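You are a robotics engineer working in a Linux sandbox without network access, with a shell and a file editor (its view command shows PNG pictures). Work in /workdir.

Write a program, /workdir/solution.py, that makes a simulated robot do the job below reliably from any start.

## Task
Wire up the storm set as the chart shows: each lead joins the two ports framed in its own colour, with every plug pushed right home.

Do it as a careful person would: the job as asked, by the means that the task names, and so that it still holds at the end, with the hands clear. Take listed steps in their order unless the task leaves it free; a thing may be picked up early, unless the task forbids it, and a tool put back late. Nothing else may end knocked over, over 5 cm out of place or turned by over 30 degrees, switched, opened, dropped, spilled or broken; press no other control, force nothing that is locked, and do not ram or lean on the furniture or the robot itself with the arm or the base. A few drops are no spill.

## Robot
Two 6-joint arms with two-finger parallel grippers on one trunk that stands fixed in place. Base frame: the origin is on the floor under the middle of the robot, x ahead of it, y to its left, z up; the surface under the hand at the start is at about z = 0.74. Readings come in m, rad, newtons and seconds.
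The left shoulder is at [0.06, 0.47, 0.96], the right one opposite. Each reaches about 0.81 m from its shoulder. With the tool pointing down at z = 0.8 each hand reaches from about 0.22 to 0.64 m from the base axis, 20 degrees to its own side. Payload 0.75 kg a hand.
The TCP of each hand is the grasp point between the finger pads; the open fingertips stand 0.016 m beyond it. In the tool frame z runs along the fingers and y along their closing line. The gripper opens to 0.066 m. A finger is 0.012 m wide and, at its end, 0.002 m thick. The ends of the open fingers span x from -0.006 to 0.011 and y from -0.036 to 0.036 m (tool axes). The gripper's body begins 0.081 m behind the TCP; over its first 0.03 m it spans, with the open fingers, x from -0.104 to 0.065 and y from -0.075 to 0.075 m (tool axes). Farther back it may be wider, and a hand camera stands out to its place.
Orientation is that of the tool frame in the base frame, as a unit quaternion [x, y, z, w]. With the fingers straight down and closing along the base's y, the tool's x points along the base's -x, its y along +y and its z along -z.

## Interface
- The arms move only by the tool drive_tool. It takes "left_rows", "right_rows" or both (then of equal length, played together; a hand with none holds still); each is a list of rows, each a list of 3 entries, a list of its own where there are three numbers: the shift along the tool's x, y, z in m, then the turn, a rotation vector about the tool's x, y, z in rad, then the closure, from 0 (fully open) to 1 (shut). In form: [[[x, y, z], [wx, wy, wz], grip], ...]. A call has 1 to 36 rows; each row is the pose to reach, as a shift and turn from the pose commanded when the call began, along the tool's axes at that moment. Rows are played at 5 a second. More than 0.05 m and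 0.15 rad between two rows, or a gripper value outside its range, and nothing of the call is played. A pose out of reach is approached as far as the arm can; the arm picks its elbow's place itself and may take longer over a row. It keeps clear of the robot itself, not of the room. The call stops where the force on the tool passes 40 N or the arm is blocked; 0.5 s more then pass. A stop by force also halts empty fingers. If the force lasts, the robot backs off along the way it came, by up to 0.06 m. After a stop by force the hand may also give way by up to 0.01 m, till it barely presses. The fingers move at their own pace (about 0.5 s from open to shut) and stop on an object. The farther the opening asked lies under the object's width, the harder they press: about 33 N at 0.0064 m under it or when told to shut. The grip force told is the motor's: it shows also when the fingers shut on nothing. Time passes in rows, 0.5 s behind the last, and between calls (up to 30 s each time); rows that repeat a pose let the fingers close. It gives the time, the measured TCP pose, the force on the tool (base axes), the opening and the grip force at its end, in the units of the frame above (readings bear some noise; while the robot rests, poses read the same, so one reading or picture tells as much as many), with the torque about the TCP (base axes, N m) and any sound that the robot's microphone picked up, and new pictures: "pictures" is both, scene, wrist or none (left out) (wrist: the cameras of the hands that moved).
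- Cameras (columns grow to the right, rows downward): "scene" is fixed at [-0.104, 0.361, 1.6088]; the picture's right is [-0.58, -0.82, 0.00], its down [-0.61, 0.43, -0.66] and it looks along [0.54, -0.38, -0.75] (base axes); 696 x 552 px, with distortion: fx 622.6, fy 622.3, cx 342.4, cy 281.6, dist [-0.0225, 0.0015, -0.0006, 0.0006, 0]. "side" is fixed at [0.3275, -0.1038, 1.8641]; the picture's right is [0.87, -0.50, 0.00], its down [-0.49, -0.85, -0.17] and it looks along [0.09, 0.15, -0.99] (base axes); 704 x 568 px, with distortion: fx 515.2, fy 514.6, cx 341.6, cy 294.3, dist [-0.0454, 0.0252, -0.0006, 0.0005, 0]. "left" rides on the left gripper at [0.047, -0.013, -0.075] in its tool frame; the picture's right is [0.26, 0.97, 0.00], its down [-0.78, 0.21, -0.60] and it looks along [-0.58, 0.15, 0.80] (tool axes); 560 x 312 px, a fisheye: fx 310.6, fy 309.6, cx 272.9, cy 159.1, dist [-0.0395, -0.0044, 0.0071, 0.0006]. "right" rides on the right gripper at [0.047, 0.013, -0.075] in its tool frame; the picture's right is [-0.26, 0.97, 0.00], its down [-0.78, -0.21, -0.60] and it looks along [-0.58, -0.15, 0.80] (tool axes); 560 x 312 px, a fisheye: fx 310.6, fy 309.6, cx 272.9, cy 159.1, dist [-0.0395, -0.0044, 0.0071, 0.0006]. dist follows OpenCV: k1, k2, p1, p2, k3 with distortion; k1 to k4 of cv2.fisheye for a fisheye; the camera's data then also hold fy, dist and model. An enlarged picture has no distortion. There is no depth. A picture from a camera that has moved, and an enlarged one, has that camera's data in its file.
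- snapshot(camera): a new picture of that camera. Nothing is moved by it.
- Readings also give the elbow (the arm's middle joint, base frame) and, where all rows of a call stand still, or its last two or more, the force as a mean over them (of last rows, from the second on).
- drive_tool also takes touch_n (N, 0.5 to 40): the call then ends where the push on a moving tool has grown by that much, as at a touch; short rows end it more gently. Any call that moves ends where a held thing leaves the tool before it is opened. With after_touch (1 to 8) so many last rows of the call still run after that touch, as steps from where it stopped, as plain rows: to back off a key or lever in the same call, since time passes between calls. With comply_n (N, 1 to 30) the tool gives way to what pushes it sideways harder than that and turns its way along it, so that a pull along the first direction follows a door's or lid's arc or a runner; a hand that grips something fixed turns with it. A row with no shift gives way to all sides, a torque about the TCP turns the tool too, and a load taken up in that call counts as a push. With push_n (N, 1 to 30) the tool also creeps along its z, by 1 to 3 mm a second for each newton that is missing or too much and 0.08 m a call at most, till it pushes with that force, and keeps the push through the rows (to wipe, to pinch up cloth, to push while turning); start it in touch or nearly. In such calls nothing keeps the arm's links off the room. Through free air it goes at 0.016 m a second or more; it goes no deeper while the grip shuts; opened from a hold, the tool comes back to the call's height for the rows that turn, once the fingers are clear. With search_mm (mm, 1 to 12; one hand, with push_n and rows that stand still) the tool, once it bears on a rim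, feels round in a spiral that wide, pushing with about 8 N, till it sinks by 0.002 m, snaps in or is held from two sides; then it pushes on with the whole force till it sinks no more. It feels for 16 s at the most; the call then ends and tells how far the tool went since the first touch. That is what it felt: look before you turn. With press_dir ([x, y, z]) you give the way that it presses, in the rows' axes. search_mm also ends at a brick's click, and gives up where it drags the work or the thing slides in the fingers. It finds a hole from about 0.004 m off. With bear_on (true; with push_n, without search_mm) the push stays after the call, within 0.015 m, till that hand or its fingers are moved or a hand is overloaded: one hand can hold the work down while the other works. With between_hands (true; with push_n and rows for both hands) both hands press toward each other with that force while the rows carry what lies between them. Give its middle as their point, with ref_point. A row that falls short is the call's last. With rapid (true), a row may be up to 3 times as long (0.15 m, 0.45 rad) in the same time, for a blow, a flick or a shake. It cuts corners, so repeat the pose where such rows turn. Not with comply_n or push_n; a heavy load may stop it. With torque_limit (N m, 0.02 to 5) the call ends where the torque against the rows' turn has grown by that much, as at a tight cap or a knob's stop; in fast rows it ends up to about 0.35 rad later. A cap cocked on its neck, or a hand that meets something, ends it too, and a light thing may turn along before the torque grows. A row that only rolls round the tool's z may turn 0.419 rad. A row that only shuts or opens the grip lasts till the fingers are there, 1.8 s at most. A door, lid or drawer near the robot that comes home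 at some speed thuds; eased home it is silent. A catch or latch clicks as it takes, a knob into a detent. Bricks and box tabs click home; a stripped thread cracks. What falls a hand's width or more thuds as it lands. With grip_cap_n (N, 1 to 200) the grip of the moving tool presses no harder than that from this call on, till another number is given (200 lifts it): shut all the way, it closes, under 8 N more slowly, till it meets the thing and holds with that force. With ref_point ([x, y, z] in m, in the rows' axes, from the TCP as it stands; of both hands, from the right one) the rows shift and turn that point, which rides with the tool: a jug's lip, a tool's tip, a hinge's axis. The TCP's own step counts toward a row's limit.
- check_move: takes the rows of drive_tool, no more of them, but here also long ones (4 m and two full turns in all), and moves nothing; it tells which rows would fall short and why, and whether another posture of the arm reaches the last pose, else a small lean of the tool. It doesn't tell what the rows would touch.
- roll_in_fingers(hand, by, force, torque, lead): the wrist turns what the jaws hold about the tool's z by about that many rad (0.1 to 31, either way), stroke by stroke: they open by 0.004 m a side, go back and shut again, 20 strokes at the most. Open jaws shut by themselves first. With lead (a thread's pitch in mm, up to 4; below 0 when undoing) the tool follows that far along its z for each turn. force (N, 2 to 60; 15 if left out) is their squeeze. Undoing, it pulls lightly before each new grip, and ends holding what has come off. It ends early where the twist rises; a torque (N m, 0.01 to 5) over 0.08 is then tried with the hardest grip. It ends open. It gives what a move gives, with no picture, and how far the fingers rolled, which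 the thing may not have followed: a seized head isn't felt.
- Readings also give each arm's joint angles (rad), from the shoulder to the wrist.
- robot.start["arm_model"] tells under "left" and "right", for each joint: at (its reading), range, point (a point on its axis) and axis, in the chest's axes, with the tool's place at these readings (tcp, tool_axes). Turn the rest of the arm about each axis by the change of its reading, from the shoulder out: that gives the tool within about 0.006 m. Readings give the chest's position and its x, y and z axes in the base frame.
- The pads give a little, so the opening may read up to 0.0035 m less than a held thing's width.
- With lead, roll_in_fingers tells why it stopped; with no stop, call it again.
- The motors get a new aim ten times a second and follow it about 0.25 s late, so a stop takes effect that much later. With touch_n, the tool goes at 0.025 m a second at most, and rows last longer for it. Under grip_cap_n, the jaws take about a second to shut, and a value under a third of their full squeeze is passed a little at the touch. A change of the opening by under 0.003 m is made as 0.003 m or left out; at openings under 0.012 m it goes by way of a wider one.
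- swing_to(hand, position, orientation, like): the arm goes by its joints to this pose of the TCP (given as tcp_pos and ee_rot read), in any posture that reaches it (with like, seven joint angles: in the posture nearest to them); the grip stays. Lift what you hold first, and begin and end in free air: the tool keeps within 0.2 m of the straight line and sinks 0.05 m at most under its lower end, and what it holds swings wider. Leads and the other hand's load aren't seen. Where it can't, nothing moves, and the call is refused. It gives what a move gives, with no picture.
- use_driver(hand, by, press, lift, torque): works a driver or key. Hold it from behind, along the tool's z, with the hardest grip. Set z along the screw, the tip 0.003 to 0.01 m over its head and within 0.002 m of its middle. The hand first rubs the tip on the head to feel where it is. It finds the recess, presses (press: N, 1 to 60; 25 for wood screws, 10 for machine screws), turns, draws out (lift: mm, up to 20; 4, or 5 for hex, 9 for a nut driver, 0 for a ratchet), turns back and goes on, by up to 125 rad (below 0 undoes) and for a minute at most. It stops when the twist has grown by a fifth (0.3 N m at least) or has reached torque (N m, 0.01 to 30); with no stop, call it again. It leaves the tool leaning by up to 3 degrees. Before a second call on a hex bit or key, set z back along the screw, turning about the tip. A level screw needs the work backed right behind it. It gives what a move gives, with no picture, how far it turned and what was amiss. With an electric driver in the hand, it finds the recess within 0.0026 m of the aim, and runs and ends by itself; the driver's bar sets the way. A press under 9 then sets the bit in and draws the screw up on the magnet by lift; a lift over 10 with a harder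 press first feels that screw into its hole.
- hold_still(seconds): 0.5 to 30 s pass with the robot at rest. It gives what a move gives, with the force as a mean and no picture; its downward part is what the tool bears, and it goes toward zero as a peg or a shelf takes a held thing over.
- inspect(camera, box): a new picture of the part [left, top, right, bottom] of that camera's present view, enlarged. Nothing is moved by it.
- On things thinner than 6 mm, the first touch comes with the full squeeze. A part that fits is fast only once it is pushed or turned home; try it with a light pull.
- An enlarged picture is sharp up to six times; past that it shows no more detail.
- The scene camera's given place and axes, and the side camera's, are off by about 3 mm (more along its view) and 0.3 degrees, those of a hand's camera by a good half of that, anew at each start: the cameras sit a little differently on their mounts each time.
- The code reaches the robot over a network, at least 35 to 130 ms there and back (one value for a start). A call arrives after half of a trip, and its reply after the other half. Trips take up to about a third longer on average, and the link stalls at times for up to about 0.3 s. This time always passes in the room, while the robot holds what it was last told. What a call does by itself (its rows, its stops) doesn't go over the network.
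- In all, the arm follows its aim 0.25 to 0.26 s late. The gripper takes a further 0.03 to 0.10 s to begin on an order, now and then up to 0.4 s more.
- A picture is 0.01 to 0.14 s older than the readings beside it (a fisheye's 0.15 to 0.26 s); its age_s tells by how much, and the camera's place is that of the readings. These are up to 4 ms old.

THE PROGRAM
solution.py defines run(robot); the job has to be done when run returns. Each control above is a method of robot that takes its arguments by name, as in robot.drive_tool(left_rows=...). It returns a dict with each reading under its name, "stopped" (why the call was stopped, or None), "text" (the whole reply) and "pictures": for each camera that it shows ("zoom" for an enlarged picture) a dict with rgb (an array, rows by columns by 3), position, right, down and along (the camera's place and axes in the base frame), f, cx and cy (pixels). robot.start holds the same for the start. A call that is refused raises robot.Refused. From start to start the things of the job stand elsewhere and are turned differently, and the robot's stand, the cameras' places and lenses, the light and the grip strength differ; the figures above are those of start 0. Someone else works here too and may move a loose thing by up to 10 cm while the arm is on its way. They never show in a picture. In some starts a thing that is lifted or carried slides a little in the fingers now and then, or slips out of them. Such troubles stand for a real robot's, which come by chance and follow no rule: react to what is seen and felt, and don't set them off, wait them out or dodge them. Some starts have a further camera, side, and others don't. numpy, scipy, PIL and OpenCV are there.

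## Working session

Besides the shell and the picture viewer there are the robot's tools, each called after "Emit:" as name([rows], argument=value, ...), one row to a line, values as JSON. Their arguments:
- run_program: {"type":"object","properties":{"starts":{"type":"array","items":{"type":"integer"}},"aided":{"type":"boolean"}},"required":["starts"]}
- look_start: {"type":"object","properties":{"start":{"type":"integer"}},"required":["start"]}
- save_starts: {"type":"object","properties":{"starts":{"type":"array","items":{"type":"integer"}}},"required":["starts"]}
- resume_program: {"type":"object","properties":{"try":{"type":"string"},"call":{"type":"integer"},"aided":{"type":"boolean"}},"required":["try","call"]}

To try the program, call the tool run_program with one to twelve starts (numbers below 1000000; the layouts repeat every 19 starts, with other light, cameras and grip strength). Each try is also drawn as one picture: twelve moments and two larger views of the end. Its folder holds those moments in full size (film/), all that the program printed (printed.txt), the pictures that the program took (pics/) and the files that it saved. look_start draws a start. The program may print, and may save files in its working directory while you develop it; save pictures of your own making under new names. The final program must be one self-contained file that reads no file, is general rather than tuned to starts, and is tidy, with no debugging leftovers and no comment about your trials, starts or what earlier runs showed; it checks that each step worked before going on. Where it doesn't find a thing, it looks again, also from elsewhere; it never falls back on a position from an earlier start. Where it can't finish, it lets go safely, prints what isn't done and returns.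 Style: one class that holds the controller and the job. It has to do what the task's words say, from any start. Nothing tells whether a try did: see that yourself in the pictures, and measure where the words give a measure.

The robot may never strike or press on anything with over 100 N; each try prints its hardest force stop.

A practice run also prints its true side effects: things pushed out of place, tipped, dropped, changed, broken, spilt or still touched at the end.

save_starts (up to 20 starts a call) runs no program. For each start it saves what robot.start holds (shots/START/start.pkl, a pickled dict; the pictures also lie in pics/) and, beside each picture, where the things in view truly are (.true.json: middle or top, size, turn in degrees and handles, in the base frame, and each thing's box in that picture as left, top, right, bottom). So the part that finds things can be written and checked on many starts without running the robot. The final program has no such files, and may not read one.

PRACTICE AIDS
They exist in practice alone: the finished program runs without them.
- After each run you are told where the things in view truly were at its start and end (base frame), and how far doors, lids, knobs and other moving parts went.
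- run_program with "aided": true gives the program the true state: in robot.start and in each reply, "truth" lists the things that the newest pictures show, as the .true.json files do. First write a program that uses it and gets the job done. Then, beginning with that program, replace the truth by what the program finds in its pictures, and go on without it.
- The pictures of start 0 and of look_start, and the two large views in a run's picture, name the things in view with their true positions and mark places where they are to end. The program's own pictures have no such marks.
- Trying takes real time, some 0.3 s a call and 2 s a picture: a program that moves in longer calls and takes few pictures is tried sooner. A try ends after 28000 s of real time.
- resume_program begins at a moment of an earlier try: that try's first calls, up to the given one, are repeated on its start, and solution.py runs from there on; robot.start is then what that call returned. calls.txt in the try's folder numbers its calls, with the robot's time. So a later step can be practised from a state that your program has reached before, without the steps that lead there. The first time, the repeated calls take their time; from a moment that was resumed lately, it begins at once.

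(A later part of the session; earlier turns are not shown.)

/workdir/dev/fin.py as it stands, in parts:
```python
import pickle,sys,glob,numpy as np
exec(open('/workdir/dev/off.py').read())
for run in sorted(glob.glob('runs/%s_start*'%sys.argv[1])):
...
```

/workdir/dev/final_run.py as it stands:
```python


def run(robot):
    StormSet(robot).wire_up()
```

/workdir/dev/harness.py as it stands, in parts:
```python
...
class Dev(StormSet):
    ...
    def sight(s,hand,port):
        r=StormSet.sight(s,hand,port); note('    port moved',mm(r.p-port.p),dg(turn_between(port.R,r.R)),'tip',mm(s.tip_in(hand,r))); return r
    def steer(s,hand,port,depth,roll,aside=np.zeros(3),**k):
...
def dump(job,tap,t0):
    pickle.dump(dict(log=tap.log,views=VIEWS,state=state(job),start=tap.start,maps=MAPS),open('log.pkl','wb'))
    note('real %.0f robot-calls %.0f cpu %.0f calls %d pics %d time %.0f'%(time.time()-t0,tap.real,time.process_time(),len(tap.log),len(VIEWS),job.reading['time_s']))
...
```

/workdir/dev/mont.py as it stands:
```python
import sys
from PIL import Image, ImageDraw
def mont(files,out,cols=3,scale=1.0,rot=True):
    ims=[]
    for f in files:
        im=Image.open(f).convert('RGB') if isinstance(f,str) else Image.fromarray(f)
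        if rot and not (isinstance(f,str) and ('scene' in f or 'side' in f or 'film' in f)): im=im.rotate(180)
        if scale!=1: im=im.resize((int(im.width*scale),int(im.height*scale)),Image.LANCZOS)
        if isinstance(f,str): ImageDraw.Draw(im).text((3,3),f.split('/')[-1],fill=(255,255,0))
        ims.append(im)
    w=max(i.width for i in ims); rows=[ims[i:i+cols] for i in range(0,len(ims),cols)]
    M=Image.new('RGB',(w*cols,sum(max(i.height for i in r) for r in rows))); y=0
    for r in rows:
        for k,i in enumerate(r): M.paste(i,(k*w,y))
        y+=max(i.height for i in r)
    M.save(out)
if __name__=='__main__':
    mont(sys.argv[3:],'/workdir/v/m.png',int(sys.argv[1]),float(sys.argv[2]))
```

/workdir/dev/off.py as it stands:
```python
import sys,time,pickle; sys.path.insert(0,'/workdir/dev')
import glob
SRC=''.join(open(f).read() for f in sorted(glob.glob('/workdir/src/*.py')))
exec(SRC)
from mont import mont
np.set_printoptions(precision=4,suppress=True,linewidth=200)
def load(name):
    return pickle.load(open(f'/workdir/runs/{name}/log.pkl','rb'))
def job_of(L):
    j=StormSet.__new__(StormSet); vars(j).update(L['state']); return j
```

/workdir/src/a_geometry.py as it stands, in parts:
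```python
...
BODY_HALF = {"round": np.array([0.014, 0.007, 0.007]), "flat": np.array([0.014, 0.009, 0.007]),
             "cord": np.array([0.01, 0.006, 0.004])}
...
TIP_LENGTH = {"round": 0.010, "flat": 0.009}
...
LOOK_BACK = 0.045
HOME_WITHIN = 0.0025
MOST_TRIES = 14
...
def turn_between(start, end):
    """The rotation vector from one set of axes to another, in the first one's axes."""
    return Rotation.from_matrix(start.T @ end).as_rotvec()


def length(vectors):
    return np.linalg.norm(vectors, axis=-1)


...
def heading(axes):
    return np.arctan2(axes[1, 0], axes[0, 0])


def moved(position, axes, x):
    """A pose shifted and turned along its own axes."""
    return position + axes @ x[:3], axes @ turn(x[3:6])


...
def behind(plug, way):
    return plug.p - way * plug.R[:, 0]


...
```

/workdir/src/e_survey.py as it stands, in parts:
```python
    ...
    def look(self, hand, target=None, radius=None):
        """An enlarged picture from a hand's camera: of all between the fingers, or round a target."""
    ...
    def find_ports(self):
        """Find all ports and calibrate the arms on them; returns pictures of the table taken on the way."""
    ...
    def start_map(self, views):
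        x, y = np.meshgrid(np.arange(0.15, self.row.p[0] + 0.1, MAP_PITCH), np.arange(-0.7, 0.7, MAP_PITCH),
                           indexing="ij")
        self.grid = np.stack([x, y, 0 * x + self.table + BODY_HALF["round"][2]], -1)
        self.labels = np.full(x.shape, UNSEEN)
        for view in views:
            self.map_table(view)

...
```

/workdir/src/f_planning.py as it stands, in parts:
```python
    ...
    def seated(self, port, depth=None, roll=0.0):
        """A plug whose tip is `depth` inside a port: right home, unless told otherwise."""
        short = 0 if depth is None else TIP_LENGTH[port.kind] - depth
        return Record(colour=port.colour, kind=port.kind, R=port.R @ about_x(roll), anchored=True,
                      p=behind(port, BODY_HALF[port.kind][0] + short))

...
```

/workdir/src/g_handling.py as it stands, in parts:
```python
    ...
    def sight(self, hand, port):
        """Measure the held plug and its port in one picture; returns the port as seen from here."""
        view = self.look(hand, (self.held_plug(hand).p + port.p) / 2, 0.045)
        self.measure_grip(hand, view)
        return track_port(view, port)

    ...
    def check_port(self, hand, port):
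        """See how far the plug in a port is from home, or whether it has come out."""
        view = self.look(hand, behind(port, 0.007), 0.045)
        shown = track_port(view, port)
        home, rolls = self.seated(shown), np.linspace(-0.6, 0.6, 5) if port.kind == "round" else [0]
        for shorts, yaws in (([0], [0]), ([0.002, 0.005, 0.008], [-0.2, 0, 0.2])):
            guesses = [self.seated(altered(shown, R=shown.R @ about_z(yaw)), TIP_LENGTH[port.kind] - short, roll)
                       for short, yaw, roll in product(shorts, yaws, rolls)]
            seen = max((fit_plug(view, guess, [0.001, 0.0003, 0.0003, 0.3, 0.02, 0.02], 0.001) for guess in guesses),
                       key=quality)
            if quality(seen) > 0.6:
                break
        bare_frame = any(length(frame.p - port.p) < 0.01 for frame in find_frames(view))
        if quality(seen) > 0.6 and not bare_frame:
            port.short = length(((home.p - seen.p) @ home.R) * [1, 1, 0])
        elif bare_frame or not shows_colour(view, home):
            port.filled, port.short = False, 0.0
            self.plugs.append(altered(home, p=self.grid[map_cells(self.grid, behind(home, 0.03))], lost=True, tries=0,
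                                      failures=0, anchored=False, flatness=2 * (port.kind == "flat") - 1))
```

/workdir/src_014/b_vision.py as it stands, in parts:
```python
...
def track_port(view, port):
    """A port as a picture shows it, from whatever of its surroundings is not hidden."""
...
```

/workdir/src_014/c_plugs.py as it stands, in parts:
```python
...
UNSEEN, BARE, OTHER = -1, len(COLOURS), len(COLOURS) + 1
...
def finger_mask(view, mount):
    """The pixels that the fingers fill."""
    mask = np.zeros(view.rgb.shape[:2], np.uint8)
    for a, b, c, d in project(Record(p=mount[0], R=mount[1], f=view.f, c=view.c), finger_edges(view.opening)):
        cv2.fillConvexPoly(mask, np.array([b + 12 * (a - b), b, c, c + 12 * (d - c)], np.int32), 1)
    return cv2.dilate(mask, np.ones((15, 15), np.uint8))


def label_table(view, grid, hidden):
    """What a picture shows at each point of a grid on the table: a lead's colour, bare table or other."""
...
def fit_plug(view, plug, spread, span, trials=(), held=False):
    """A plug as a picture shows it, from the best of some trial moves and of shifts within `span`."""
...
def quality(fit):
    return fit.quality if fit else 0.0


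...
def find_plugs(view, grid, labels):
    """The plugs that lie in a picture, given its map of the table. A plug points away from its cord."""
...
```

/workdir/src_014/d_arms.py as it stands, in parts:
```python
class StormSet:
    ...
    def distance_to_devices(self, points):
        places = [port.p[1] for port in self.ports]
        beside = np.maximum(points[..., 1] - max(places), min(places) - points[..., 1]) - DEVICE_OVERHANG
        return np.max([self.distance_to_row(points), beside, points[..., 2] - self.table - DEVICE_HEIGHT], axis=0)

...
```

View /workdir/v/show.png

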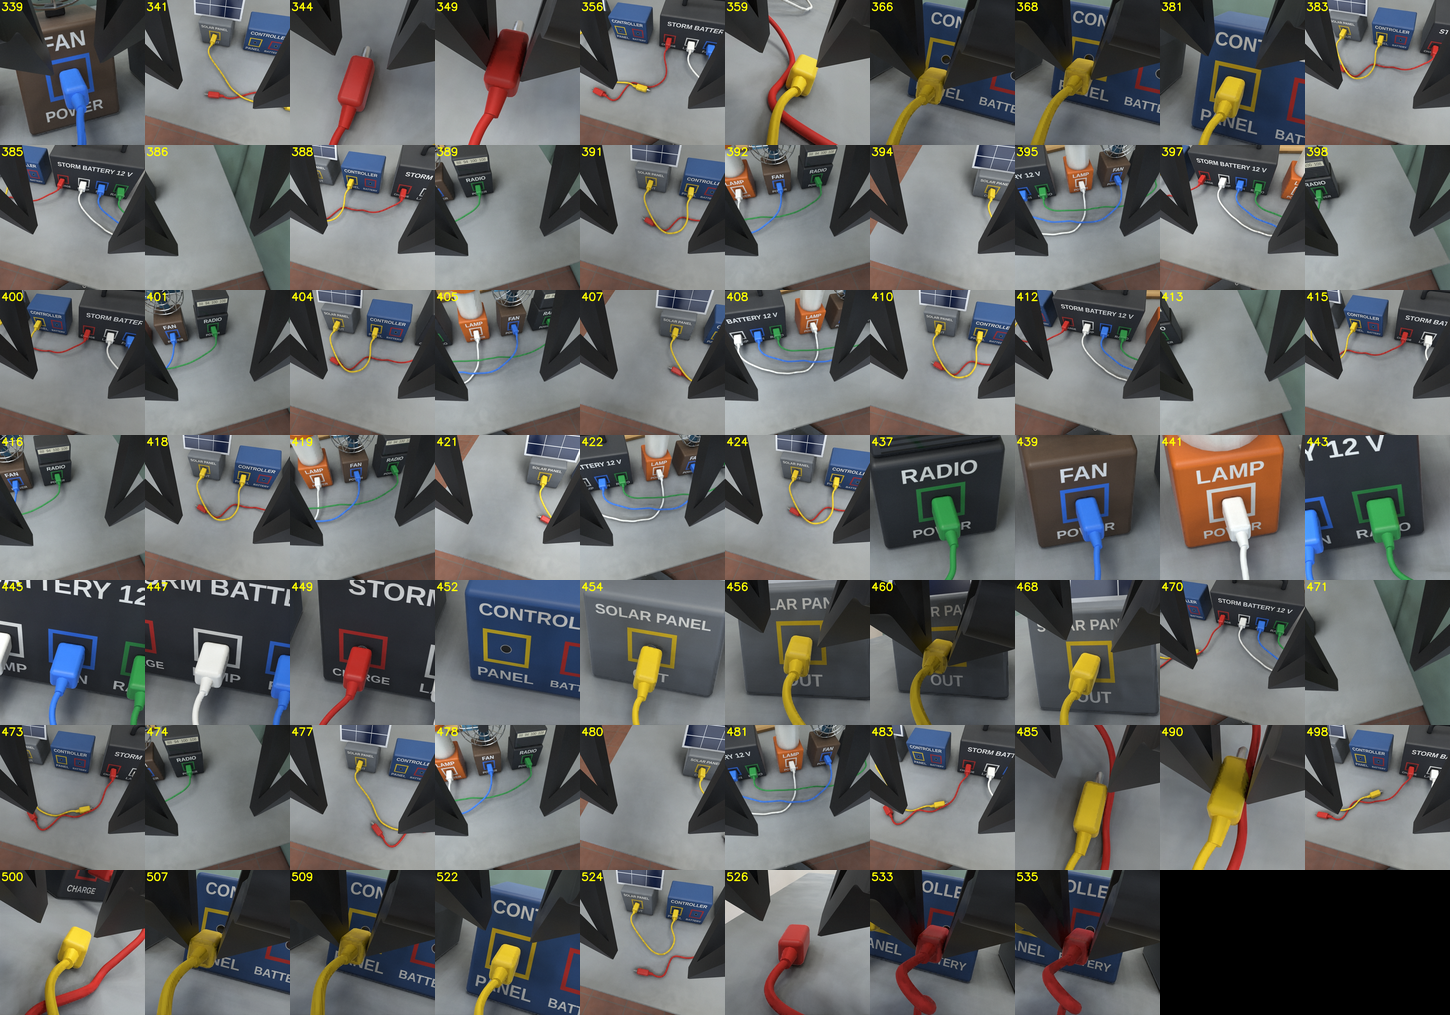

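```bash
cd /workdir && cat > dev/replay.py <<'EOF'
exec(open('/workdir/dev/off.py').read())
import json,os
def pics(run):
    out=[]
    for f in sorted(glob.glob('/workdir/runs/%s/pics/*_zoom.png'%run)):
        d=json.load(open(f[:-3]+'json')); d['rgb']=cv2.imread(f)[:,:,::-1].copy(); d['n']=int(os.path.basename(f).split('_')[0]); out.append(d)
    return out
class Rob:
    class Refused(Exception): pass
    def __init__(s,start,P): s.start=start; s.P=P; s.i=0
    def inspect(s,camera,box): s.i+=1; return dict(pictures=dict(zoom=s.P[s.i-1]))
class Rep(StormSet):
    def swing(s,*a): pass
    def play(s,*a,**k): pass
    def travel(s,*a): pass
def replay(run):
    f='/workdir/runs/%s/rep.pkl'%run; P=pics(run)
    start=pickle.load(open('/workdir/shots/%s/start.pkl'%run.split('start')[1],'rb'))
    j=Rep(Rob(start,P))
    if os.path.exists(f): vars(j).update(pickle.load(open(f,'rb')))
    else:
        j.start_map(j.find_ports()); pickle.dump({k:v for k,v in vars(j).items() if k!='robot'},open(f,'wb'))
    def view(n,hand):
        j.robot.i=[p['n'] for p in P].index(n); return j.look(hand)
    return j,view
EOF
cat > /tmp/t.py <<'EOF'
exec(open('/workdir/dev/replay.py').read())
j,view=replay('016_start1003')
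print([(p.colour,p.kind,p.p.round(4)) for p in j.ports])
ims=[]
for n,col,y in ((449,'red',0.155),(561,'red',0.155),(454,'yellow',0.415),(563,'red',0.248)):
    v=view(n,'left'); port=min((p for p in j.ports if p.colour==col),key=lambda p:abs(p.p[1]-y))
    shown=track_port(v,port); home=j.seated(shown); print(n,'port moved',(shown.p-port.p)*1e3)
    im=v.rgb.copy()
    for short in (0,0.002,0.005,0.008):
        for roll in np.linspace(-0.6,0.6,5):
            g=j.seated(shown,TIP_LENGTH['round']-short,roll); s=fit_plug(v,g,[0.001,0.0003,0.0003,0.3,0.02,0.02],0.001)
            print('  ',short,round(roll,1),None if s is None else (((s.p-home.p)@home.R*1e3).round(2),np.degrees(turn_between(home.R,s.R)).round(1),round(s.quality,2)))
EOF
python3 /tmp/t.py
```

```text
[('yellow', 'round', array([0.4745, 0.2991, 0.7832])), ('red', 'round', array([0.4743, 0.2453, 0.7832])), ('red', 'round', array([0.4739, 0.1523, 0.7832])), ('white', 'round', array([ 0.4729, -0.1134,  0.7832])), ('blue', 'round', array([ 0.4725, -0.2184,  0.7832])), ('green', 'round', array([ 0.4721, -0.328 ,  0.7832])), ('white', 'flat', array([0.4737, 0.0922, 0.7832])), ('blue', 'flat', array([0.4735, 0.042 , 0.7832])), ('green', 'flat', array([ 0.4733, -0.0082,  0.7832])), ('yellow', 'round', array([0.4749, 0.4112, 0.7832]))]
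449 port moved [-2.0697 -0.3084  2.2994]
   0 -0.6 (array([-2.24, -0.51, -0.83]), array([3. , 0.7, 1.9]), np.float64(0.93))
   0 -0.3 (array([-2.25, -0.51, -0.82]), array([3. , 0.7, 1.9]), np.float64(0.93))
   0 0.0 (array([-2.23, -0.51, -0.84]), array([3. , 0.7, 1.9]), np.float64(0.93))
   0 0.3 (array([-2.73, -0.49, -0.25]), array([11.7,  0.7,  3.6]), np.float64(0.62))
   0 0.6 (array([-2.72, -0.48, -0.25]), array([11.8,  0.7,  3.6]), np.float64(0.61))
   0.002 -0.6 (array([-2.32, -0.53, -0.74]), array([3.1, 0.8, 1.9]), np.float64(0.93))
   0.002 -0.3 (array([-2.35, -0.53, -0.71]), array([3. , 0.8, 1.9]), np.float64(0.93))
   0.002 0.0 (array([-2.31, -0.53, -0.74]), array([3.1, 0.8, 1.9]), np.float64(0.93))
   0.002 0.3 (array([-2.87, -0.51, -0.11]), array([11.7,  0.7,  3.6]), np.float64(0.6))
   0.002 0.6 (array([-2.86, -0.51, -0.12]), array([11.7,  0.7,  3.5]), np.float64(0.62))
   0.005 -0.6 (array([-2.45, -0.56, -0.59]), array([3.1, 0.9, 1.9]), np.float64(0.93))
   0.005 -0.3 (array([-2.45, -0.56, -0.58]), array([3.1, 0.9, 1.9]), np.float64(0.93))
   0.005 0.0 (array([-2.48, -0.57, -0.56]), array([3.1, 0.9, 1.9]), np.float64(0.94))
   0.005 0.3 (array([-3.07, -0.55,  0.09]), array([11.7,  0.8,  3.5]), np.float64(0.61))
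   0.005 0.6 (array([-3.07, -0.55,  0.09]), array([11.7,  0.8,  3.5]), np.float64(0.62))
   0.008 -0.6 (array([-2.6 , -0.59, -0.41]), array([3.2, 1. , 2. ]), np.float64(0.93))
   0.008 -0.3 (array([-2.65, -0.61, -0.35]), array([3.2, 1.1, 2. ]), np.float64(0.94))
   0.008 0.0 (array([-2.64, -0.6 , -0.37]), array([3.2, 1. , 2. ]), np.float64(0.94))
   0.008 0.3 (array([-3.4 , -0.57,  0.3 ]), array([12.3,  0.7,  3.3]), np.float64(0.61))
   0.008 0.6 (array([-3.28, -0.59,  0.29]), array([11.8,  0.9,  3.5]), np.float64(0.63))
561 port moved [-1.9469 -0.1998  2.2491]
   0 -0.6 (array([-1.93, -0.04, -0.65]), array([3.2, 2. , 0.8]), np.float64(0.93))
   0 -0.3 (array([-1.92, -0.04, -0.66]), array([3.2, 1.9, 0.8]), np.float64(0.93))
   0 0.0 (array([-1.91, -0.04, -0.67]), array([3.2, 1.9, 0.8]), np.float64(0.93))
   0 0.3 (array([-2.35, -0.02, -0.16]), array([13.4,  1.2,  2.6]), np.float64(0.53))
   0 0.6 (array([-2.35, -0.01, -0.16]), array([13.5,  1.2,  2.6]), np.float64(0.55))
   0.002 -0.6 (array([-2.  , -0.06, -0.57]), array([3.3, 2. , 0.9]), np.float64(0.93))
   0.002 -0.3 (array([-1.99, -0.06, -0.58]), array([3.3, 2. , 0.8]), np.float64(0.93))
   0.002 0.0 (array([-2.  , -0.06, -0.58]), array([3.3, 2. , 0.8]), np.float64(0.93))
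   0.002 0.3 (array([-2.49, -0.04, -0.02]), array([13.4,  1.3,  2.6]), np.float64(0.56))
   0.002 0.6 (array([-2.49, -0.04, -0.02]), array([13.5,  1.2,  2.6]), np.float64(0.55))
   0.005 -0.6 (array([-2.14, -0.09, -0.42]), array([3.3, 2. , 0.9]), np.float64(0.93))
   0.005 -0.3 (array([-2.1 , -0.08, -0.45]), array([3.3, 2.1, 0.9]), np.float64(0.93))
   0.005 0.0 (array([-2.11, -0.08, -0.45]), array([3.3, 2.1, 0.9]), np.float64(0.93))
   0.005 0.3 (array([-2.69, -0.08,  0.17]), array([13.4,  1.3,  2.6]), np.float64(0.56))
   0.005 0.6 (array([-2.7 , -0.08,  0.17]), array([13.5,  1.3,  2.6]), np.float64(0.56))
   0.008 -0.6 None
   0.008 -0.3 (array([-3.52, -0.21,  0.12]), array([ 3.7, -1.2,  0.3]), np.float64(0.59))
   0.008 0.0 (array([-2.21, -0.11, -0.32]), array([3.4, 2.2, 0.9]), np.float64(0.93))
   0.008 0.3 (array([-5.63, -0.09,  0.29]), array([16.2, -0.9,  1.4]), np.float64(0.41))
   0.008 0.6 (array([-5.89, -0.08,  0.23]), array([16.8, -1. ,  1.1]), np.float64(0.43))
454 port moved [-1.6446 -0.1663  2.0052]
   0 -0.6 (array([-2.97, -1.35, -0.55]), array([-76.8,  -2.8,   3.7]), np.float64(0.48))
   0 -0.3 (array([-2.6 , -1.43, -1.09]), array([9.9, 0.5, 4.2]), np.float64(0.93))
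   0 0.0 (array([-2.59, -1.42, -1.1 ]), array([9.9, 0.4, 4.2]), np.float64(0.93))
   0 0.3 (array([-2.6 , -1.42, -1.09]), array([9.9, 0.4, 4.2]), np.float64(0.93))
   0 0.6 (array([-2.58, -1.42, -1.11]), array([9.9, 0.4, 4.2]), np.float64(0.93))
   0.002 -0.6 None
   0.002 -0.3 (array([-2.71, -1.45, -0.96]), array([9.8, 0.6, 4.2]), np.float64(0.93))
   0.002 0.0 (array([-2.72, -1.45, -0.95]), array([9.8, 0.6, 4.2]), np.float64(0.92))
   0.002 0.3 (array([-2.72, -1.45, -0.95]), array([9.8, 0.6, 4.2]), np.float64(0.93))
   0.002 0.6 (array([-2.72, -1.45, -0.95]), array([9.8, 0.5, 4.2]), np.float64(0.93))
   0.005 -0.6 None
   0.005 -0.3 (array([-2.85, -1.48, -0.8 ]), array([9.7, 0.6, 4.2]), np.float64(0.93))
   0.005 0.0 (array([-2.9 , -1.49, -0.74]), array([9.7, 0.7, 4.2]), np.float64(0.92))
   0.005 0.3 (array([-2.86, -1.48, -0.79]), array([9.8, 0.6, 4.2]), np.float64(0.93))
   0.005 0.6 (array([-2.88, -1.48, -0.77]), array([9.7, 0.7, 4.2]), np.float64(0.93))
   0.008 -0.6 None
   0.008 -0.3 (array([-3.56, -1.67, -0.05]), array([5.5, 0.7, 2.9]), np.float64(0.67))
   0.008 0.0 (array([-4.25, -1.64, -0.3 ]), array([9.3, 0.5, 4.1]), np.float64(0.57))
   0.008 0.3 (array([-4.05, -1.63, -0.28]), array([9.3, 0.5, 4.1]), np.float64(0.59))
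   0.008 0.6 None
563 port moved [-0.739  -0.2923  0.8976]
   0 -0.6 (array([ 0.53,  0.13, -0.25]), array([0.6, 0.7, 0. ]), np.float64(0.92))
   0 -0.3 (array([ 0.52,  0.14, -0.24]), array([0.5, 0.7, 0. ]), np.float64(0.92))
   0 0.0 (array([ 0.5 ,  0.13, -0.21]), array([0.6, 0.7, 0. ]), np.float64(0.92))
   0 0.3 (array([0.19, 0.18, 0.11]), array([15.4,  0.2,  3. ]), np.float64(0.24))
   0 0.6 (array([0.2 , 0.2 , 0.11]), array([16.2,  0.2,  2.8]), np.float64(0.19))
   0.002 -0.6 (array([ 0.41,  0.11, -0.12]), array([0.6, 0.8, 0. ]), np.float64(0.92))
   0.002 -0.3 (array([ 0.42,  0.11, -0.13]), array([0.6, 0.7, 0. ]), np.float64(0.92))
   0.002 0.0 (array([ 0.44,  0.11, -0.15]), array([0.6, 0.7, 0. ]), np.float64(0.92))
   0.002 0.3 (array([0.03, 0.15, 0.25]), array([15.5,  0.2,  2.9]), np.float64(0.25))
   0.002 0.6 (array([0.03, 0.15, 0.24]), array([16. ,  0.2,  2.9]), np.float64(0.23))
   0.005 -0.6 None
   0.005 -0.3 (array([0.26, 0.08, 0.05]), array([0.7, 0.8, 0.1]), np.float64(0.92))
   0.005 0.0 (array([ 0.31,  0.09, -0.  ]), array([0.6, 0.8, 0.1]), np.float64(0.92))
   0.005 0.3 None
   0.005 0.6 None
   0.008 -0.6 None
   0.008 -0.3 None
   0.008 0.0 None
   0.008 0.3 None
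   0.008 0.6 None
```

```bash
cd /workdir && cat > dev/pics.py <<'EOF'
import sys,glob,cv2,numpy as np
sys.path.insert(0,'/workdir/dev')
from mont import mont
d='/workdir/runs/%s/pics/'%sys.argv[1]; sc=float(sys.argv[3]); cols=int(sys.argv[4])
want=set()
for part in sys.argv[2].split(','):
    a,_,b=part.partition('-'); want|=set(range(int(a),int(b or a)+1))
ims=[]
for f in sorted(glob.glob(d+'*_zoom.png')):
    n=int(f.split('/')[-1].split('_')[0])
    if n in want:
        im=cv2.imread(f)[:,:,::-1].copy(); im=cv2.resize(im,(560,560))[::-1,::-1].copy(); cv2.putText(im,str(n),(5,40),0,1.4,(255,255,0),3); ims.append(im[::-1,::-1].copy())
print(len(ims)); mont(ims,'/workdir/v/show.png',cols,sc)
EOF
python3 dev/pics.py 016_start1003 341,356,383,391,410,473 0.75 3; cat dev/c9.py
cat > /tmp/t.py <<'EOF'
exec(open('/workdir/dev/replay.py').read())
j,view=replay('016_start1003')
_f=fit_plug
for n in (341,356,383,391,404,410,418,424):
    v=view(n,'left'); arm=j.arms['left']; v.opening=0.066
    labels=label_table(v,j.grid,finger_mask(v,moved(*arm.mount,arm.errors[6:]))); labels[j.distance_to_devices(j.grid)<0]=OTHER
    fits=[]
    def fit_plug(*a,**k):
        r=_f(*a,**k); fits.append((a[1].colour,a[1].p[:2].round(3),round(quality(r),2))); return r
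    print(n,[(p.colour,p.p.round(3),round(np.degrees(heading(p.R))),round(p.quality,2)) for p in find_plugs(v,j.grid,labels)],[f for f in fits if f[0]=='red'])
EOF
python3 /tmp/t.py | sed 's/np.float64//g; s/array//g'
```

```text
6
exec(open('/workdir/dev/off.py').read())
for run in sys.argv[1:]:
    L=load(run); j=job_of(L); n=0; worst=0
    for v in L['views']:
        if v.tag!='check_port': continue
        port=min(j.ports,key=lambda p:length(p.p-v.target[0])); port.filled=True; port.short=-1
        j.look=lambda *a: v
        j.check_port(v.hand,port)
        t=min((t for t in v.truth if t['name'].startswith(port.colour) and 'plug' in t['name']),key=lambda t:length(np.array(t['centre'])-port.p))
        face=round((j.row.p[0]-0.02)/0.05)*0.05+0.02; d=round((face-0.01-t['centre'][0])*1e3); n+=1
        if abs(d)>1 or abs(t['yaw']+90)>5 or not port.filled or not 0<=port.short<0.0018: print(run,v.call,port.colour,port.kind,'true',d,t['yaw'],'filled',port.filled,'short %.1f'%(port.short*1e3))
341 [('red', ([0.319, 0.374, 0.743]), 98, (0.78))] [('red', ([0.317, 0.372]), (0.77)), ('red', ([0.317, 0.372]), 0.0), ('red', ([0.317, 0.372]), (0.78))]
356 [('yellow', ([0.33 , 0.194, 0.743]), -91, (0.8)), ('red', ([0.29 , 0.291, 0.751]), 80, (0.61))] [('red', ([0.291, 0.293]), (0.6)), ('red', ([0.291, 0.293]), 0.0), ('red', ([0.291, 0.293]), (0.61))]
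383 [] []
391 [] [('red', ([0.368, 0.39 ]), (0.17)), ('red', ([0.368, 0.39 ]), (0.36)), ('red', ([0.368, 0.39 ]), 0.0)]
404 [('red', ([0.368, 0.389, 0.746]), 74, (0.74))] [('red', ([0.366, 0.389]), (0.74)), ('red', ([0.366, 0.389]), 0.0), ('red', ([0.366, 0.389]), 0.0)]
410 [] [('red', ([0.368, 0.39 ]), (0.32)), ('red', ([0.368, 0.39 ]), 0.0), ('red', ([0.368, 0.39 ]), 0.0)]
418 [('red', ([0.368, 0.388, 0.748]), 74, (0.53))] [('red', ([0.368, 0.39 ]), (0.53)), ('red', ([0.368, 0.39 ]), 0.0), ('red', ([0.368, 0.39 ]), 0.0)]
424 [('red', ([0.368, 0.387, 0.747]), 74, (0.43))] [('red', ([0.368, 0.389]), (0.43)), ('red', ([0.368, 0.389]), (0.34)), ('red', ([0.368, 0.389]), 0.0)]
```

View /workdir/v/show.png

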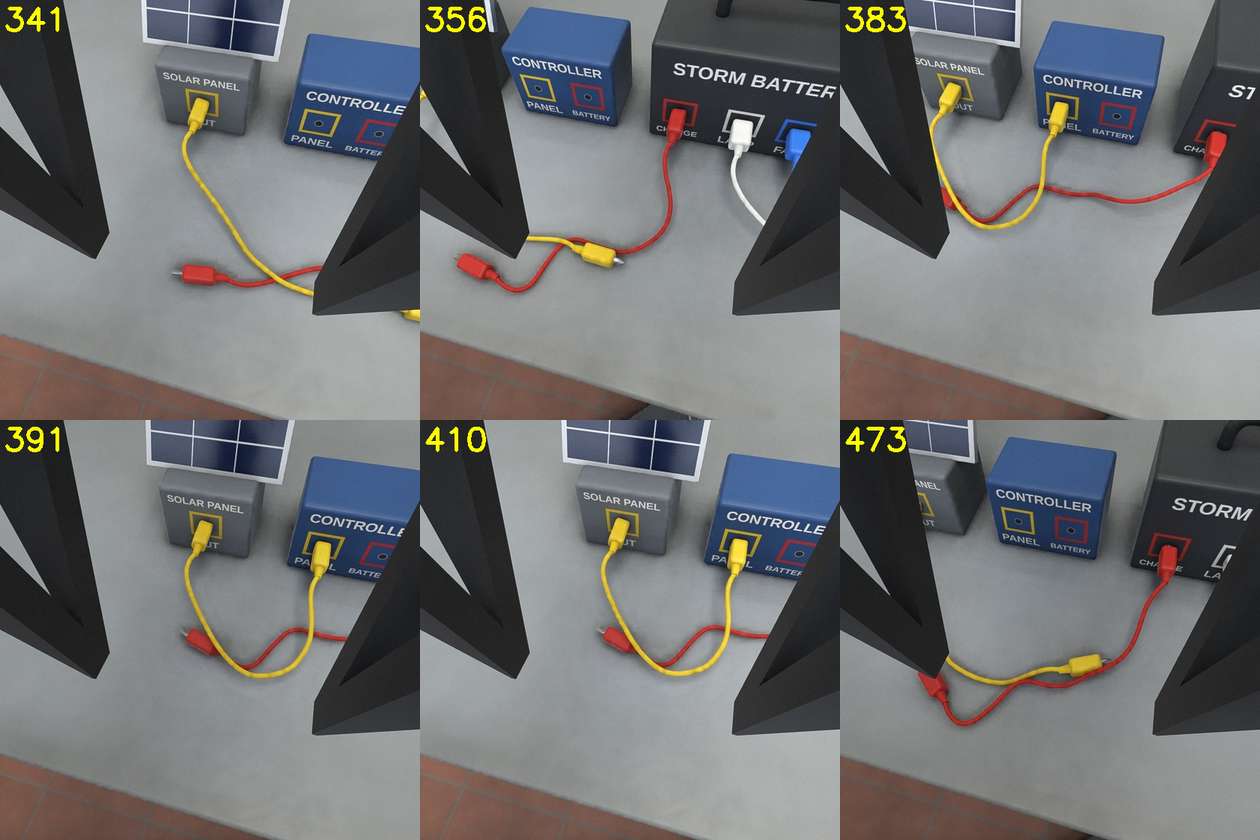

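```bash
cd /workdir && cat > dev/c10.py <<'EOF'
exec(open('/workdir/dev/off.py').read())
out=[]
for run in sys.argv[2:]:
    L=load(run); j=job_of(L); tags=[c['call'][0] for c in L['log']]
    for v in L['views']:
        if v.tag!='check_port': continue
        port=min(j.ports,key=lambda p:length(p.p-v.target[0]))
        shown=track_port(v,port); home=j.seated(shown)
        seen=v.fit['result']
        if seen is None: continue
        ts=[t for t in v.truth if t['name'].startswith(port.colour) and 'plug' in t['name']]
        t=min(ts,key=lambda t:length(np.array(t['centre'])-port.p))
        face=round((j.row.p[0]-0.02)/0.05)*0.05+0.02; d=(face-0.0095-t['centre'][0])*1e3
        out.append(dict(run=run,call=v.call,name=port.colour[0]+port.kind[0],true=d,yaw=t['yaw'],tilt=t['tilt'],cam=v.p,seen=seen,shown=Record(p=shown.p,R=shown.R),moved=shown.p-port.p))
pickle.dump(out,open(sys.argv[1],'wb'))
EOF
(python3 dev/c10.py /tmp/a.pkl $(ls runs | grep "^015") & python3 dev/c10.py /tmp/b.pkl $(ls runs | grep "^014") ; wait)
cat > /tmp/t.py <<'EOF'
exec(open('/workdir/dev/off.py').read())
D=pickle.load(open('/tmp/a.pkl','rb'))+pickle.load(open('/tmp/b.pkl','rb'))
def est(d,back):
    pt=behind(d['seen'],-back); miss=(pt-d['shown'].p)@d['shown'].R+[0.014-back,0,0]; s=(pt-d['cam'])@d['shown'].R
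    return -(miss-s*miss[2]/s[2])[0]*1e3, -miss[0]*1e3
for high in (True,False):
    S=[d for d in D if (d['cam'][2]>0.95)==high]
    for kind in 'rf':
        ok=[d for d in S if d['true']<1 and d['name'][1]==kind]
        for nm_,f in (('raw',lambda d:est(d,0)[1]),('centre',lambda d:est(d,0)[0]),('front',lambda d:est(d,0.014)[0]),('mid',lambda d:est(d,0.007)[0])):
            e=np.array([f(d) for d in ok]); print('high' if high else 'low',kind,nm_,len(e),'mean %.2f sd %.2f min %.2f max %.2f'%(e.mean(),e.std(),e.min(),e.max()))
    for d in S:
        if d['true']>=1: print('   ',d['run'],d['call'],d['name'],'true %.1f'%d['true'],d['yaw'],d['tilt'],'raw %.1f centre %.1f front %.1f'%(est(d,0)[1],est(d,0)[0],est(d,0.014)[0]))
EOF
python3 /tmp/t.py
```

```text
high r raw 168 mean -0.33 sd 0.35 min -1.15 max 1.12
high r centre 168 mean -0.09 sd 0.23 min -0.39 max 1.48
high r front 168 mean 0.01 sd 0.20 min -0.22 max 1.29
high r mid 168 mean -0.04 sd 0.20 min -0.29 max 1.39
high f raw 72 mean -0.44 sd 0.40 min -1.78 max 0.73
high f centre 72 mean -0.02 sd 0.25 min -0.21 max 1.11
high f front 72 mean -0.04 sd 0.21 min -0.25 max 0.86
high f mid 72 mean -0.03 sd 0.23 min -0.21 max 0.99
    014_start16 609 br true 1.5 -89.0 89 raw 0.6 centre 0.8 front 1.1
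    014_start16 621 rr true 1.5 -91.0 89 raw 0.7 centre 0.8 front 1.0
    014_start16 623 yr true 2.5 -88.0 93 raw 3.4 centre 3.5 front 3.2
    014_start2 368 rr true 1.5 -90.0 91 raw 0.5 centre 1.1 front 1.3
    014_start6 406 gf true 1.5 -88.0 90 raw 0.6 centre 0.8 front 0.9
    014_start6 408 bf true 1.5 -87.0 90 raw 0.5 centre 0.9 front 0.9
    014_start6 410 wf true 1.5 -85.0 91 raw 0.5 centre 1.0 front 1.0
low r raw 165 mean -0.47 sd 0.56 min -1.51 max 0.84
low r centre 165 mean -0.19 sd 0.40 min -1.05 max 1.79
low r front 165 mean -0.29 sd 0.21 min -0.66 max 1.04
low r mid 165 mean -0.24 sd 0.29 min -0.81 max 1.44
low f raw 69 mean -0.32 sd 0.33 min -1.02 max 0.91
low f centre 69 mean -0.34 sd 0.38 min -1.15 max 0.99
low f front 69 mean -0.41 sd 0.22 min -0.76 max 0.49
low f mid 69 mean -0.38 sd 0.28 min -0.89 max 0.76
    014_start16 156 yr true 2.5 -89.0 93 raw 2.8 centre 4.3 front 2.8
    014_start16 170 yr true 1.5 -88.0 93 raw 2.5 centre 3.8 front 2.4
    014_start16 183 yr true 1.5 -89.0 93 raw 2.6 centre 3.8 front 2.5
    014_start16 197 yr true 2.5 -89.0 93 raw 2.6 centre 3.9 front 2.6
    014_start16 237 rr true 1.5 -91.0 89 raw 1.1 centre 0.5 front 0.5
    014_start16 581 br true 1.5 -89.0 89 raw 0.5 centre 0.7 front 0.6
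    014_start17 209 wf true 4.5 -88.0 94 raw 4.2 centre 6.3 front 5.0
    014_start2 93 rr true 1.5 -90.0 91 raw 0.3 centre 0.8 front 0.9
    014_start6 90 wf true 1.5 -89.0 90 raw 0.7 centre 0.8 front 0.7
    014_start6 181 bf true 1.5 -89.0 90 raw 0.5 centre 0.4 front 0.4
    014_start6 206 gf true 1.5 -90.0 89 raw 0.3 centre 0.3 front 0.4
```

```bash
cd /workdir && python3 - <<'EOF'
def sub(f,a,b):
    s=open(f).read(); assert s.count(a)==1,(f,a,s.count(a)); open(f,'w').write(s.replace(a,b))
sub('src/g_handling.py','''            port.short = length(((home.p - seen.p) @ home.R) * [1, 1, 0])
''','''            sight = (behind(seen, -BODY_HALF[port.kind][0]) - view.p) @ shown.R
            mouth = (shown.p - view.p) @ shown.R
            port.short = mouth[0] - sight[0] * mouth[2] / sight[2]
''')
sub('src/g_handling.py','''        """See how far the plug in a port is from home, or whether it has come out."""
''','''        """See how far the plug in a port is from home, or whether it has come out.

        The gap is found where the line of sight to the front of its body reaches the port's height.
        """
''')
EOF
cat >> /tmp/t.py <<'EOF'
print([(d['run'][4:],d['call'],d['name'],d['true'].__round__(1),d['yaw'],round(float(est(d,0.014)[0]),2)) for d in D if est(d,0.014)[0]>0.45 and d['run'][:3]=='015'])
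EOF
python3 /tmp/t.py | tail -1
cat > /tmp/t2.py <<'EOF'
exec(open('/workdir/dev/replay.py').read())
j,view=replay('016_start1003')
ports=sorted(j.ports,key=lambda p:p.p[1])
for n,k in [(449,6),(454,9),(468,9),(550,0),(552,1),(554,2),(556,3),(558,4),(559,5),(561,6),(563,7),(565,8),(567,9)]:
    port=ports[k]; hand='left' if port.p[1]>0 else 'right'; v=view(n,hand); port.filled=True
    j.look=lambda *a: v; j.check_port(hand,port); del j.look; print(n,port.colour,port.filled,round(port.short*1e3,2))
j,view=replay('016_start1009')
print([p['n'] for p in j.robot.P][-14:])
ports=sorted(j.ports,key=lambda p:p.p[1])
for n,port in zip([p['n'] for p in j.robot.P][-10:],ports):
    hand='left' if port.p[1]>0 else 'right'; v=view(n,hand); port.filled=True
    j.look=lambda *a: v; j.check_port(hand,port); del j.look; print(n,port.colour,port.filled,round(port.short*1e3,2))
EOF
python3 /tmp/t2.py; grep -n "swing\|block" runs/016_start1009/calls.txt
```

```text
[]
449 red True 3.17
454 yellow True 3.68
468 yellow True -0.05
550 green True -0.05
552 blue True -0.1
554 white True -0.12
556 green True -0.17
558 blue True -0.11
559 white True 0.15
561 red True 2.98
563 red True -0.13
565 yellow True -0.08
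567 yellow True 0.17
[482, 490, 492, 504, 506, 508, 510, 512, 513, 516, 518, 520, 522, 524]
506 green True 0.37
508 blue True -0.16
510 white True -0.16
512 green True -0.2
513 blue True -0.29
516 white True -0.05
518 red True 0.09
520 red True -0.03
522 yellow True 0.12
524 yellow True 0.11
1:1 1.6 s swing_to
2:2 3.3 s swing_to
202:202 277.6 s swing_to
```

View /workdir/runs/016_start1009/film.png

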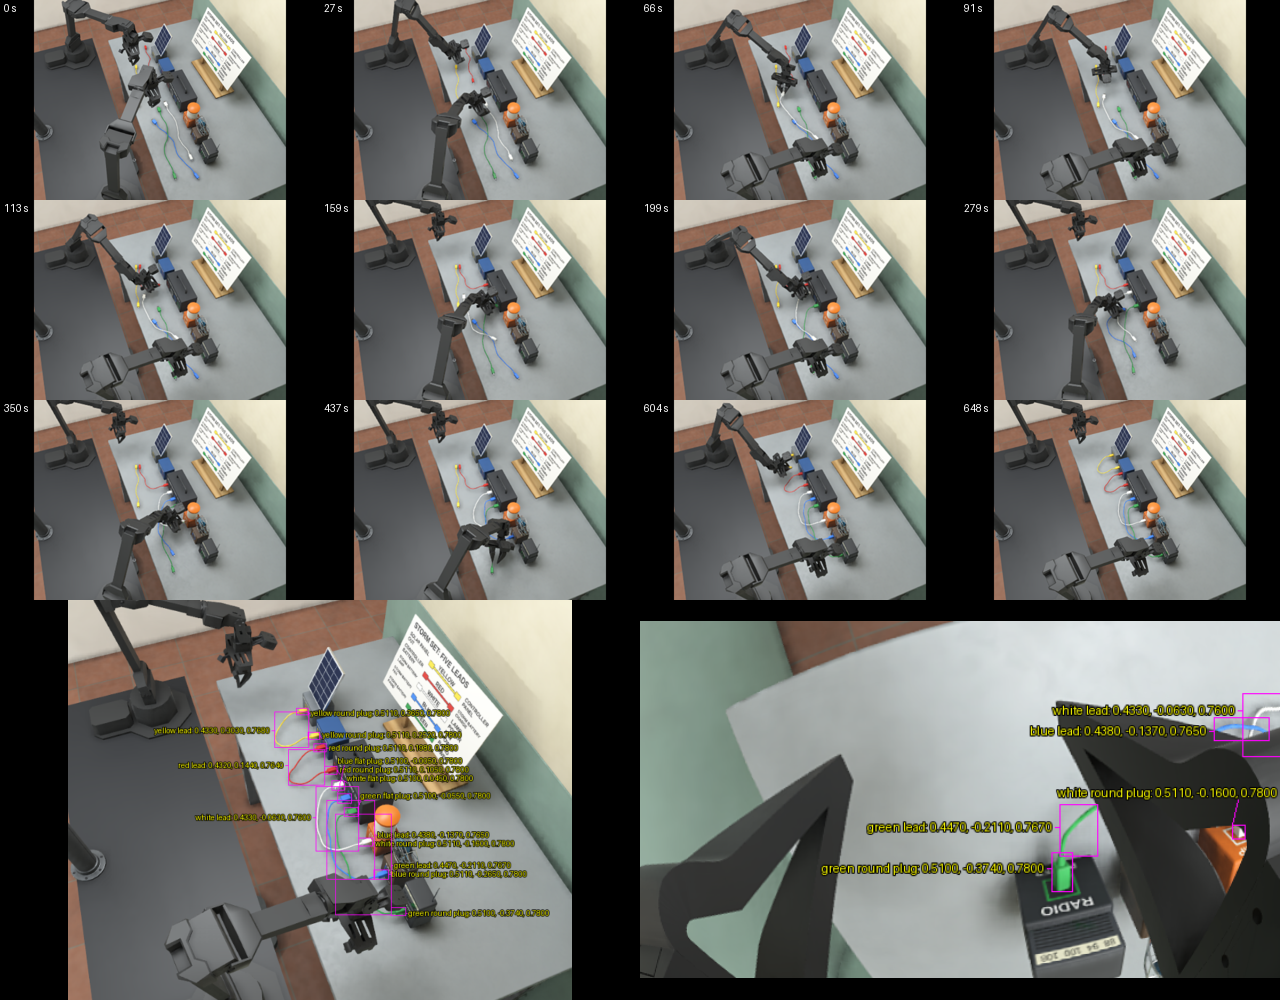

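```bash
cd /workdir && sed -i 's/^HOME_WITHIN = 0.0025/HOME_WITHIN = 0.001/' src/a_geometry.py && sed -n 180,215p runs/016_start1009/calls.txt | tr '\n' ';'; ls runs/016_start1009/film; python3 dev/pics.py 016_start1009 190-250 0.5 5
```

```text
180 247.2 s inspect;181 248.3 s drive_tool;182 249.7 s drive_tool;183 250.9 s drive_tool;184 252.7 s drive_tool;185 258.3 s drive_tool;186 260.1 s drive_tool;187 260.2 s inspect;188 262.4 s drive_tool;189 262.4 s inspect;190 264.3 s drive_tool;191 265.1 s drive_tool;192 265.9 s drive_tool;193 266.9 s drive_tool;194 267.9 s drive_tool;195 268.9 s drive_tool;196 270.1 s drive_tool;197 271.2 s drive_tool;198 272.2 s drive_tool;199 272.9 s drive_tool;200 274.5 s drive_tool;201 276.8 s drive_tool;202 277.6 s swing_to;203 278.8 s drive_tool;204 280.1 s drive_tool;205 280.9 s drive_tool;206 282.3 s drive_tool;207 284.1 s drive_tool;208 286.9 s drive_tool;209 287.0 s inspect;210 291.0 s drive_tool;211 291.1 s inspect;212 293.1 s drive_tool;213 293.2 s inspect;214 296.8 s drive_tool;215 296.9 s inspect;00_0s.png
01_27s.png
02_66s.png
03_91s.png
04_113s.png
05_159s.png
06_199s.png
07_279s.png
08_350s.png
09_437s.png
10_604s.png
11_648s.png
12
```

View /workdir/v/show.png

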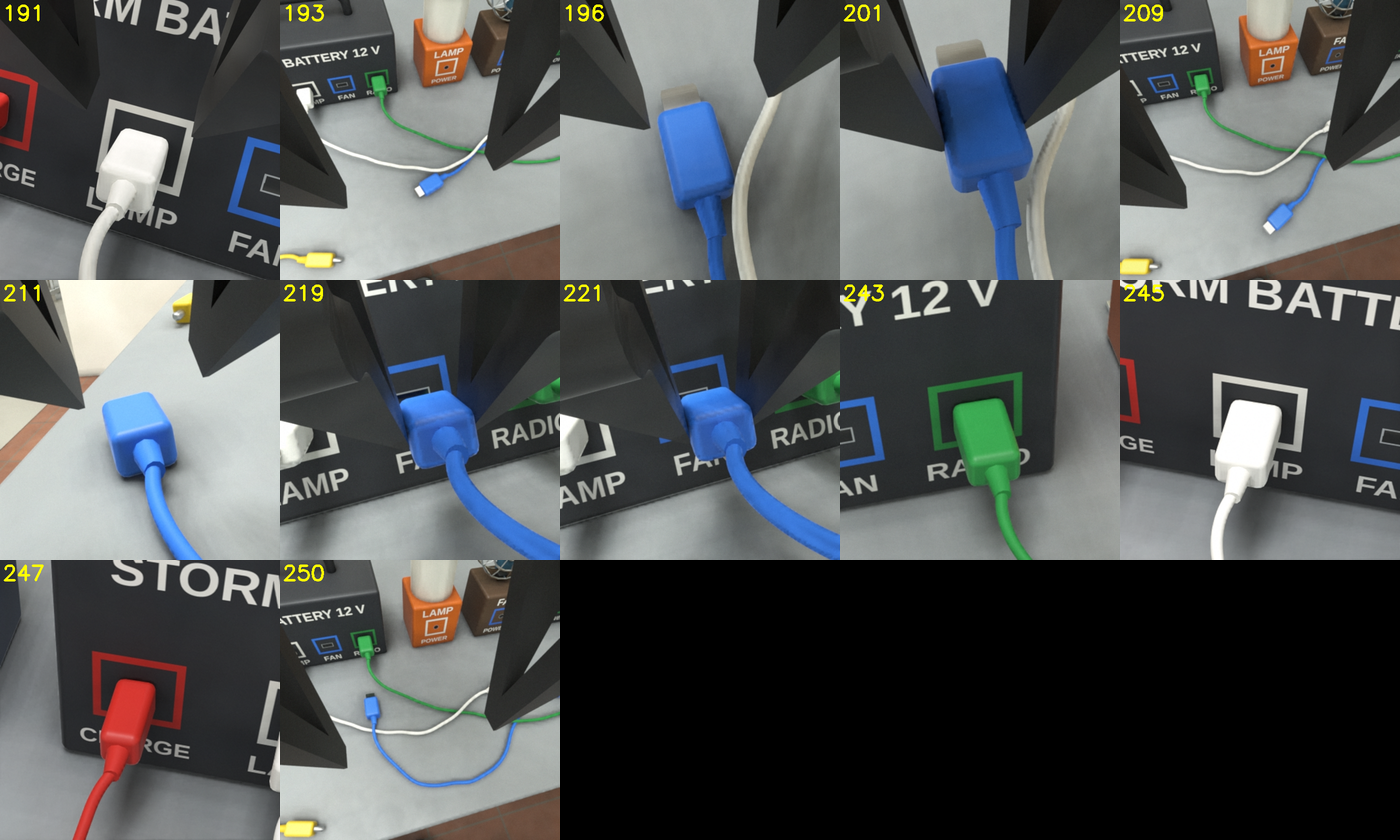

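```bash
cd /workdir && ls && ls src dev && wc -l src/*.py && cat final.sh
```

```text
build.sh
dev
final.sh
pics
runs
shots
solution.py
src
src_012
src_013
src_014
start0
v
dev:
__pycache__
a1.py
a2.py
a3.py
a4.py
a5.py
a6.py
a7.py
a8.py
a9.py
b1.py
b2.py
b3.py
b4.py
b5.py
b6.py
b7.py
base.py
c1.py
c10.py
c2.py
c3.py
c4.py
c5.py
c6.py
c7.py
c8.py
c9.py
cam.py
ctl.py
fin.py
final_run.py
frames.py
harness.py
head.py
hist.py
kin.py
maps.py
mock.py
mont.py
off.py
pics.py
replay.py
run_survey.py
show.py
sil.py
spring.py
sum.py
t1.py
t2.py
t3.py
t4.py
t5.py
t6.py
t7.py
t8.py
t9.py
track.py
truth.py

src:
a_geometry.py
b_vision.py
c_plugs.py
d_arms.py
e_survey.py
f_planning.py
g_handling.py
h_job.py
  193 src/a_geometry.py
  269 src/b_vision.py
  107 src/c_plugs.py
  209 src/d_arms.py
  240 src/e_survey.py
  218 src/f_planning.py
  210 src/g_handling.py
  138 src/h_job.py
 1584 total
#!/bin/sh
cd /workdir && cat src/*.py dev/final_run.py > solution.py && wc -l solution.py
```

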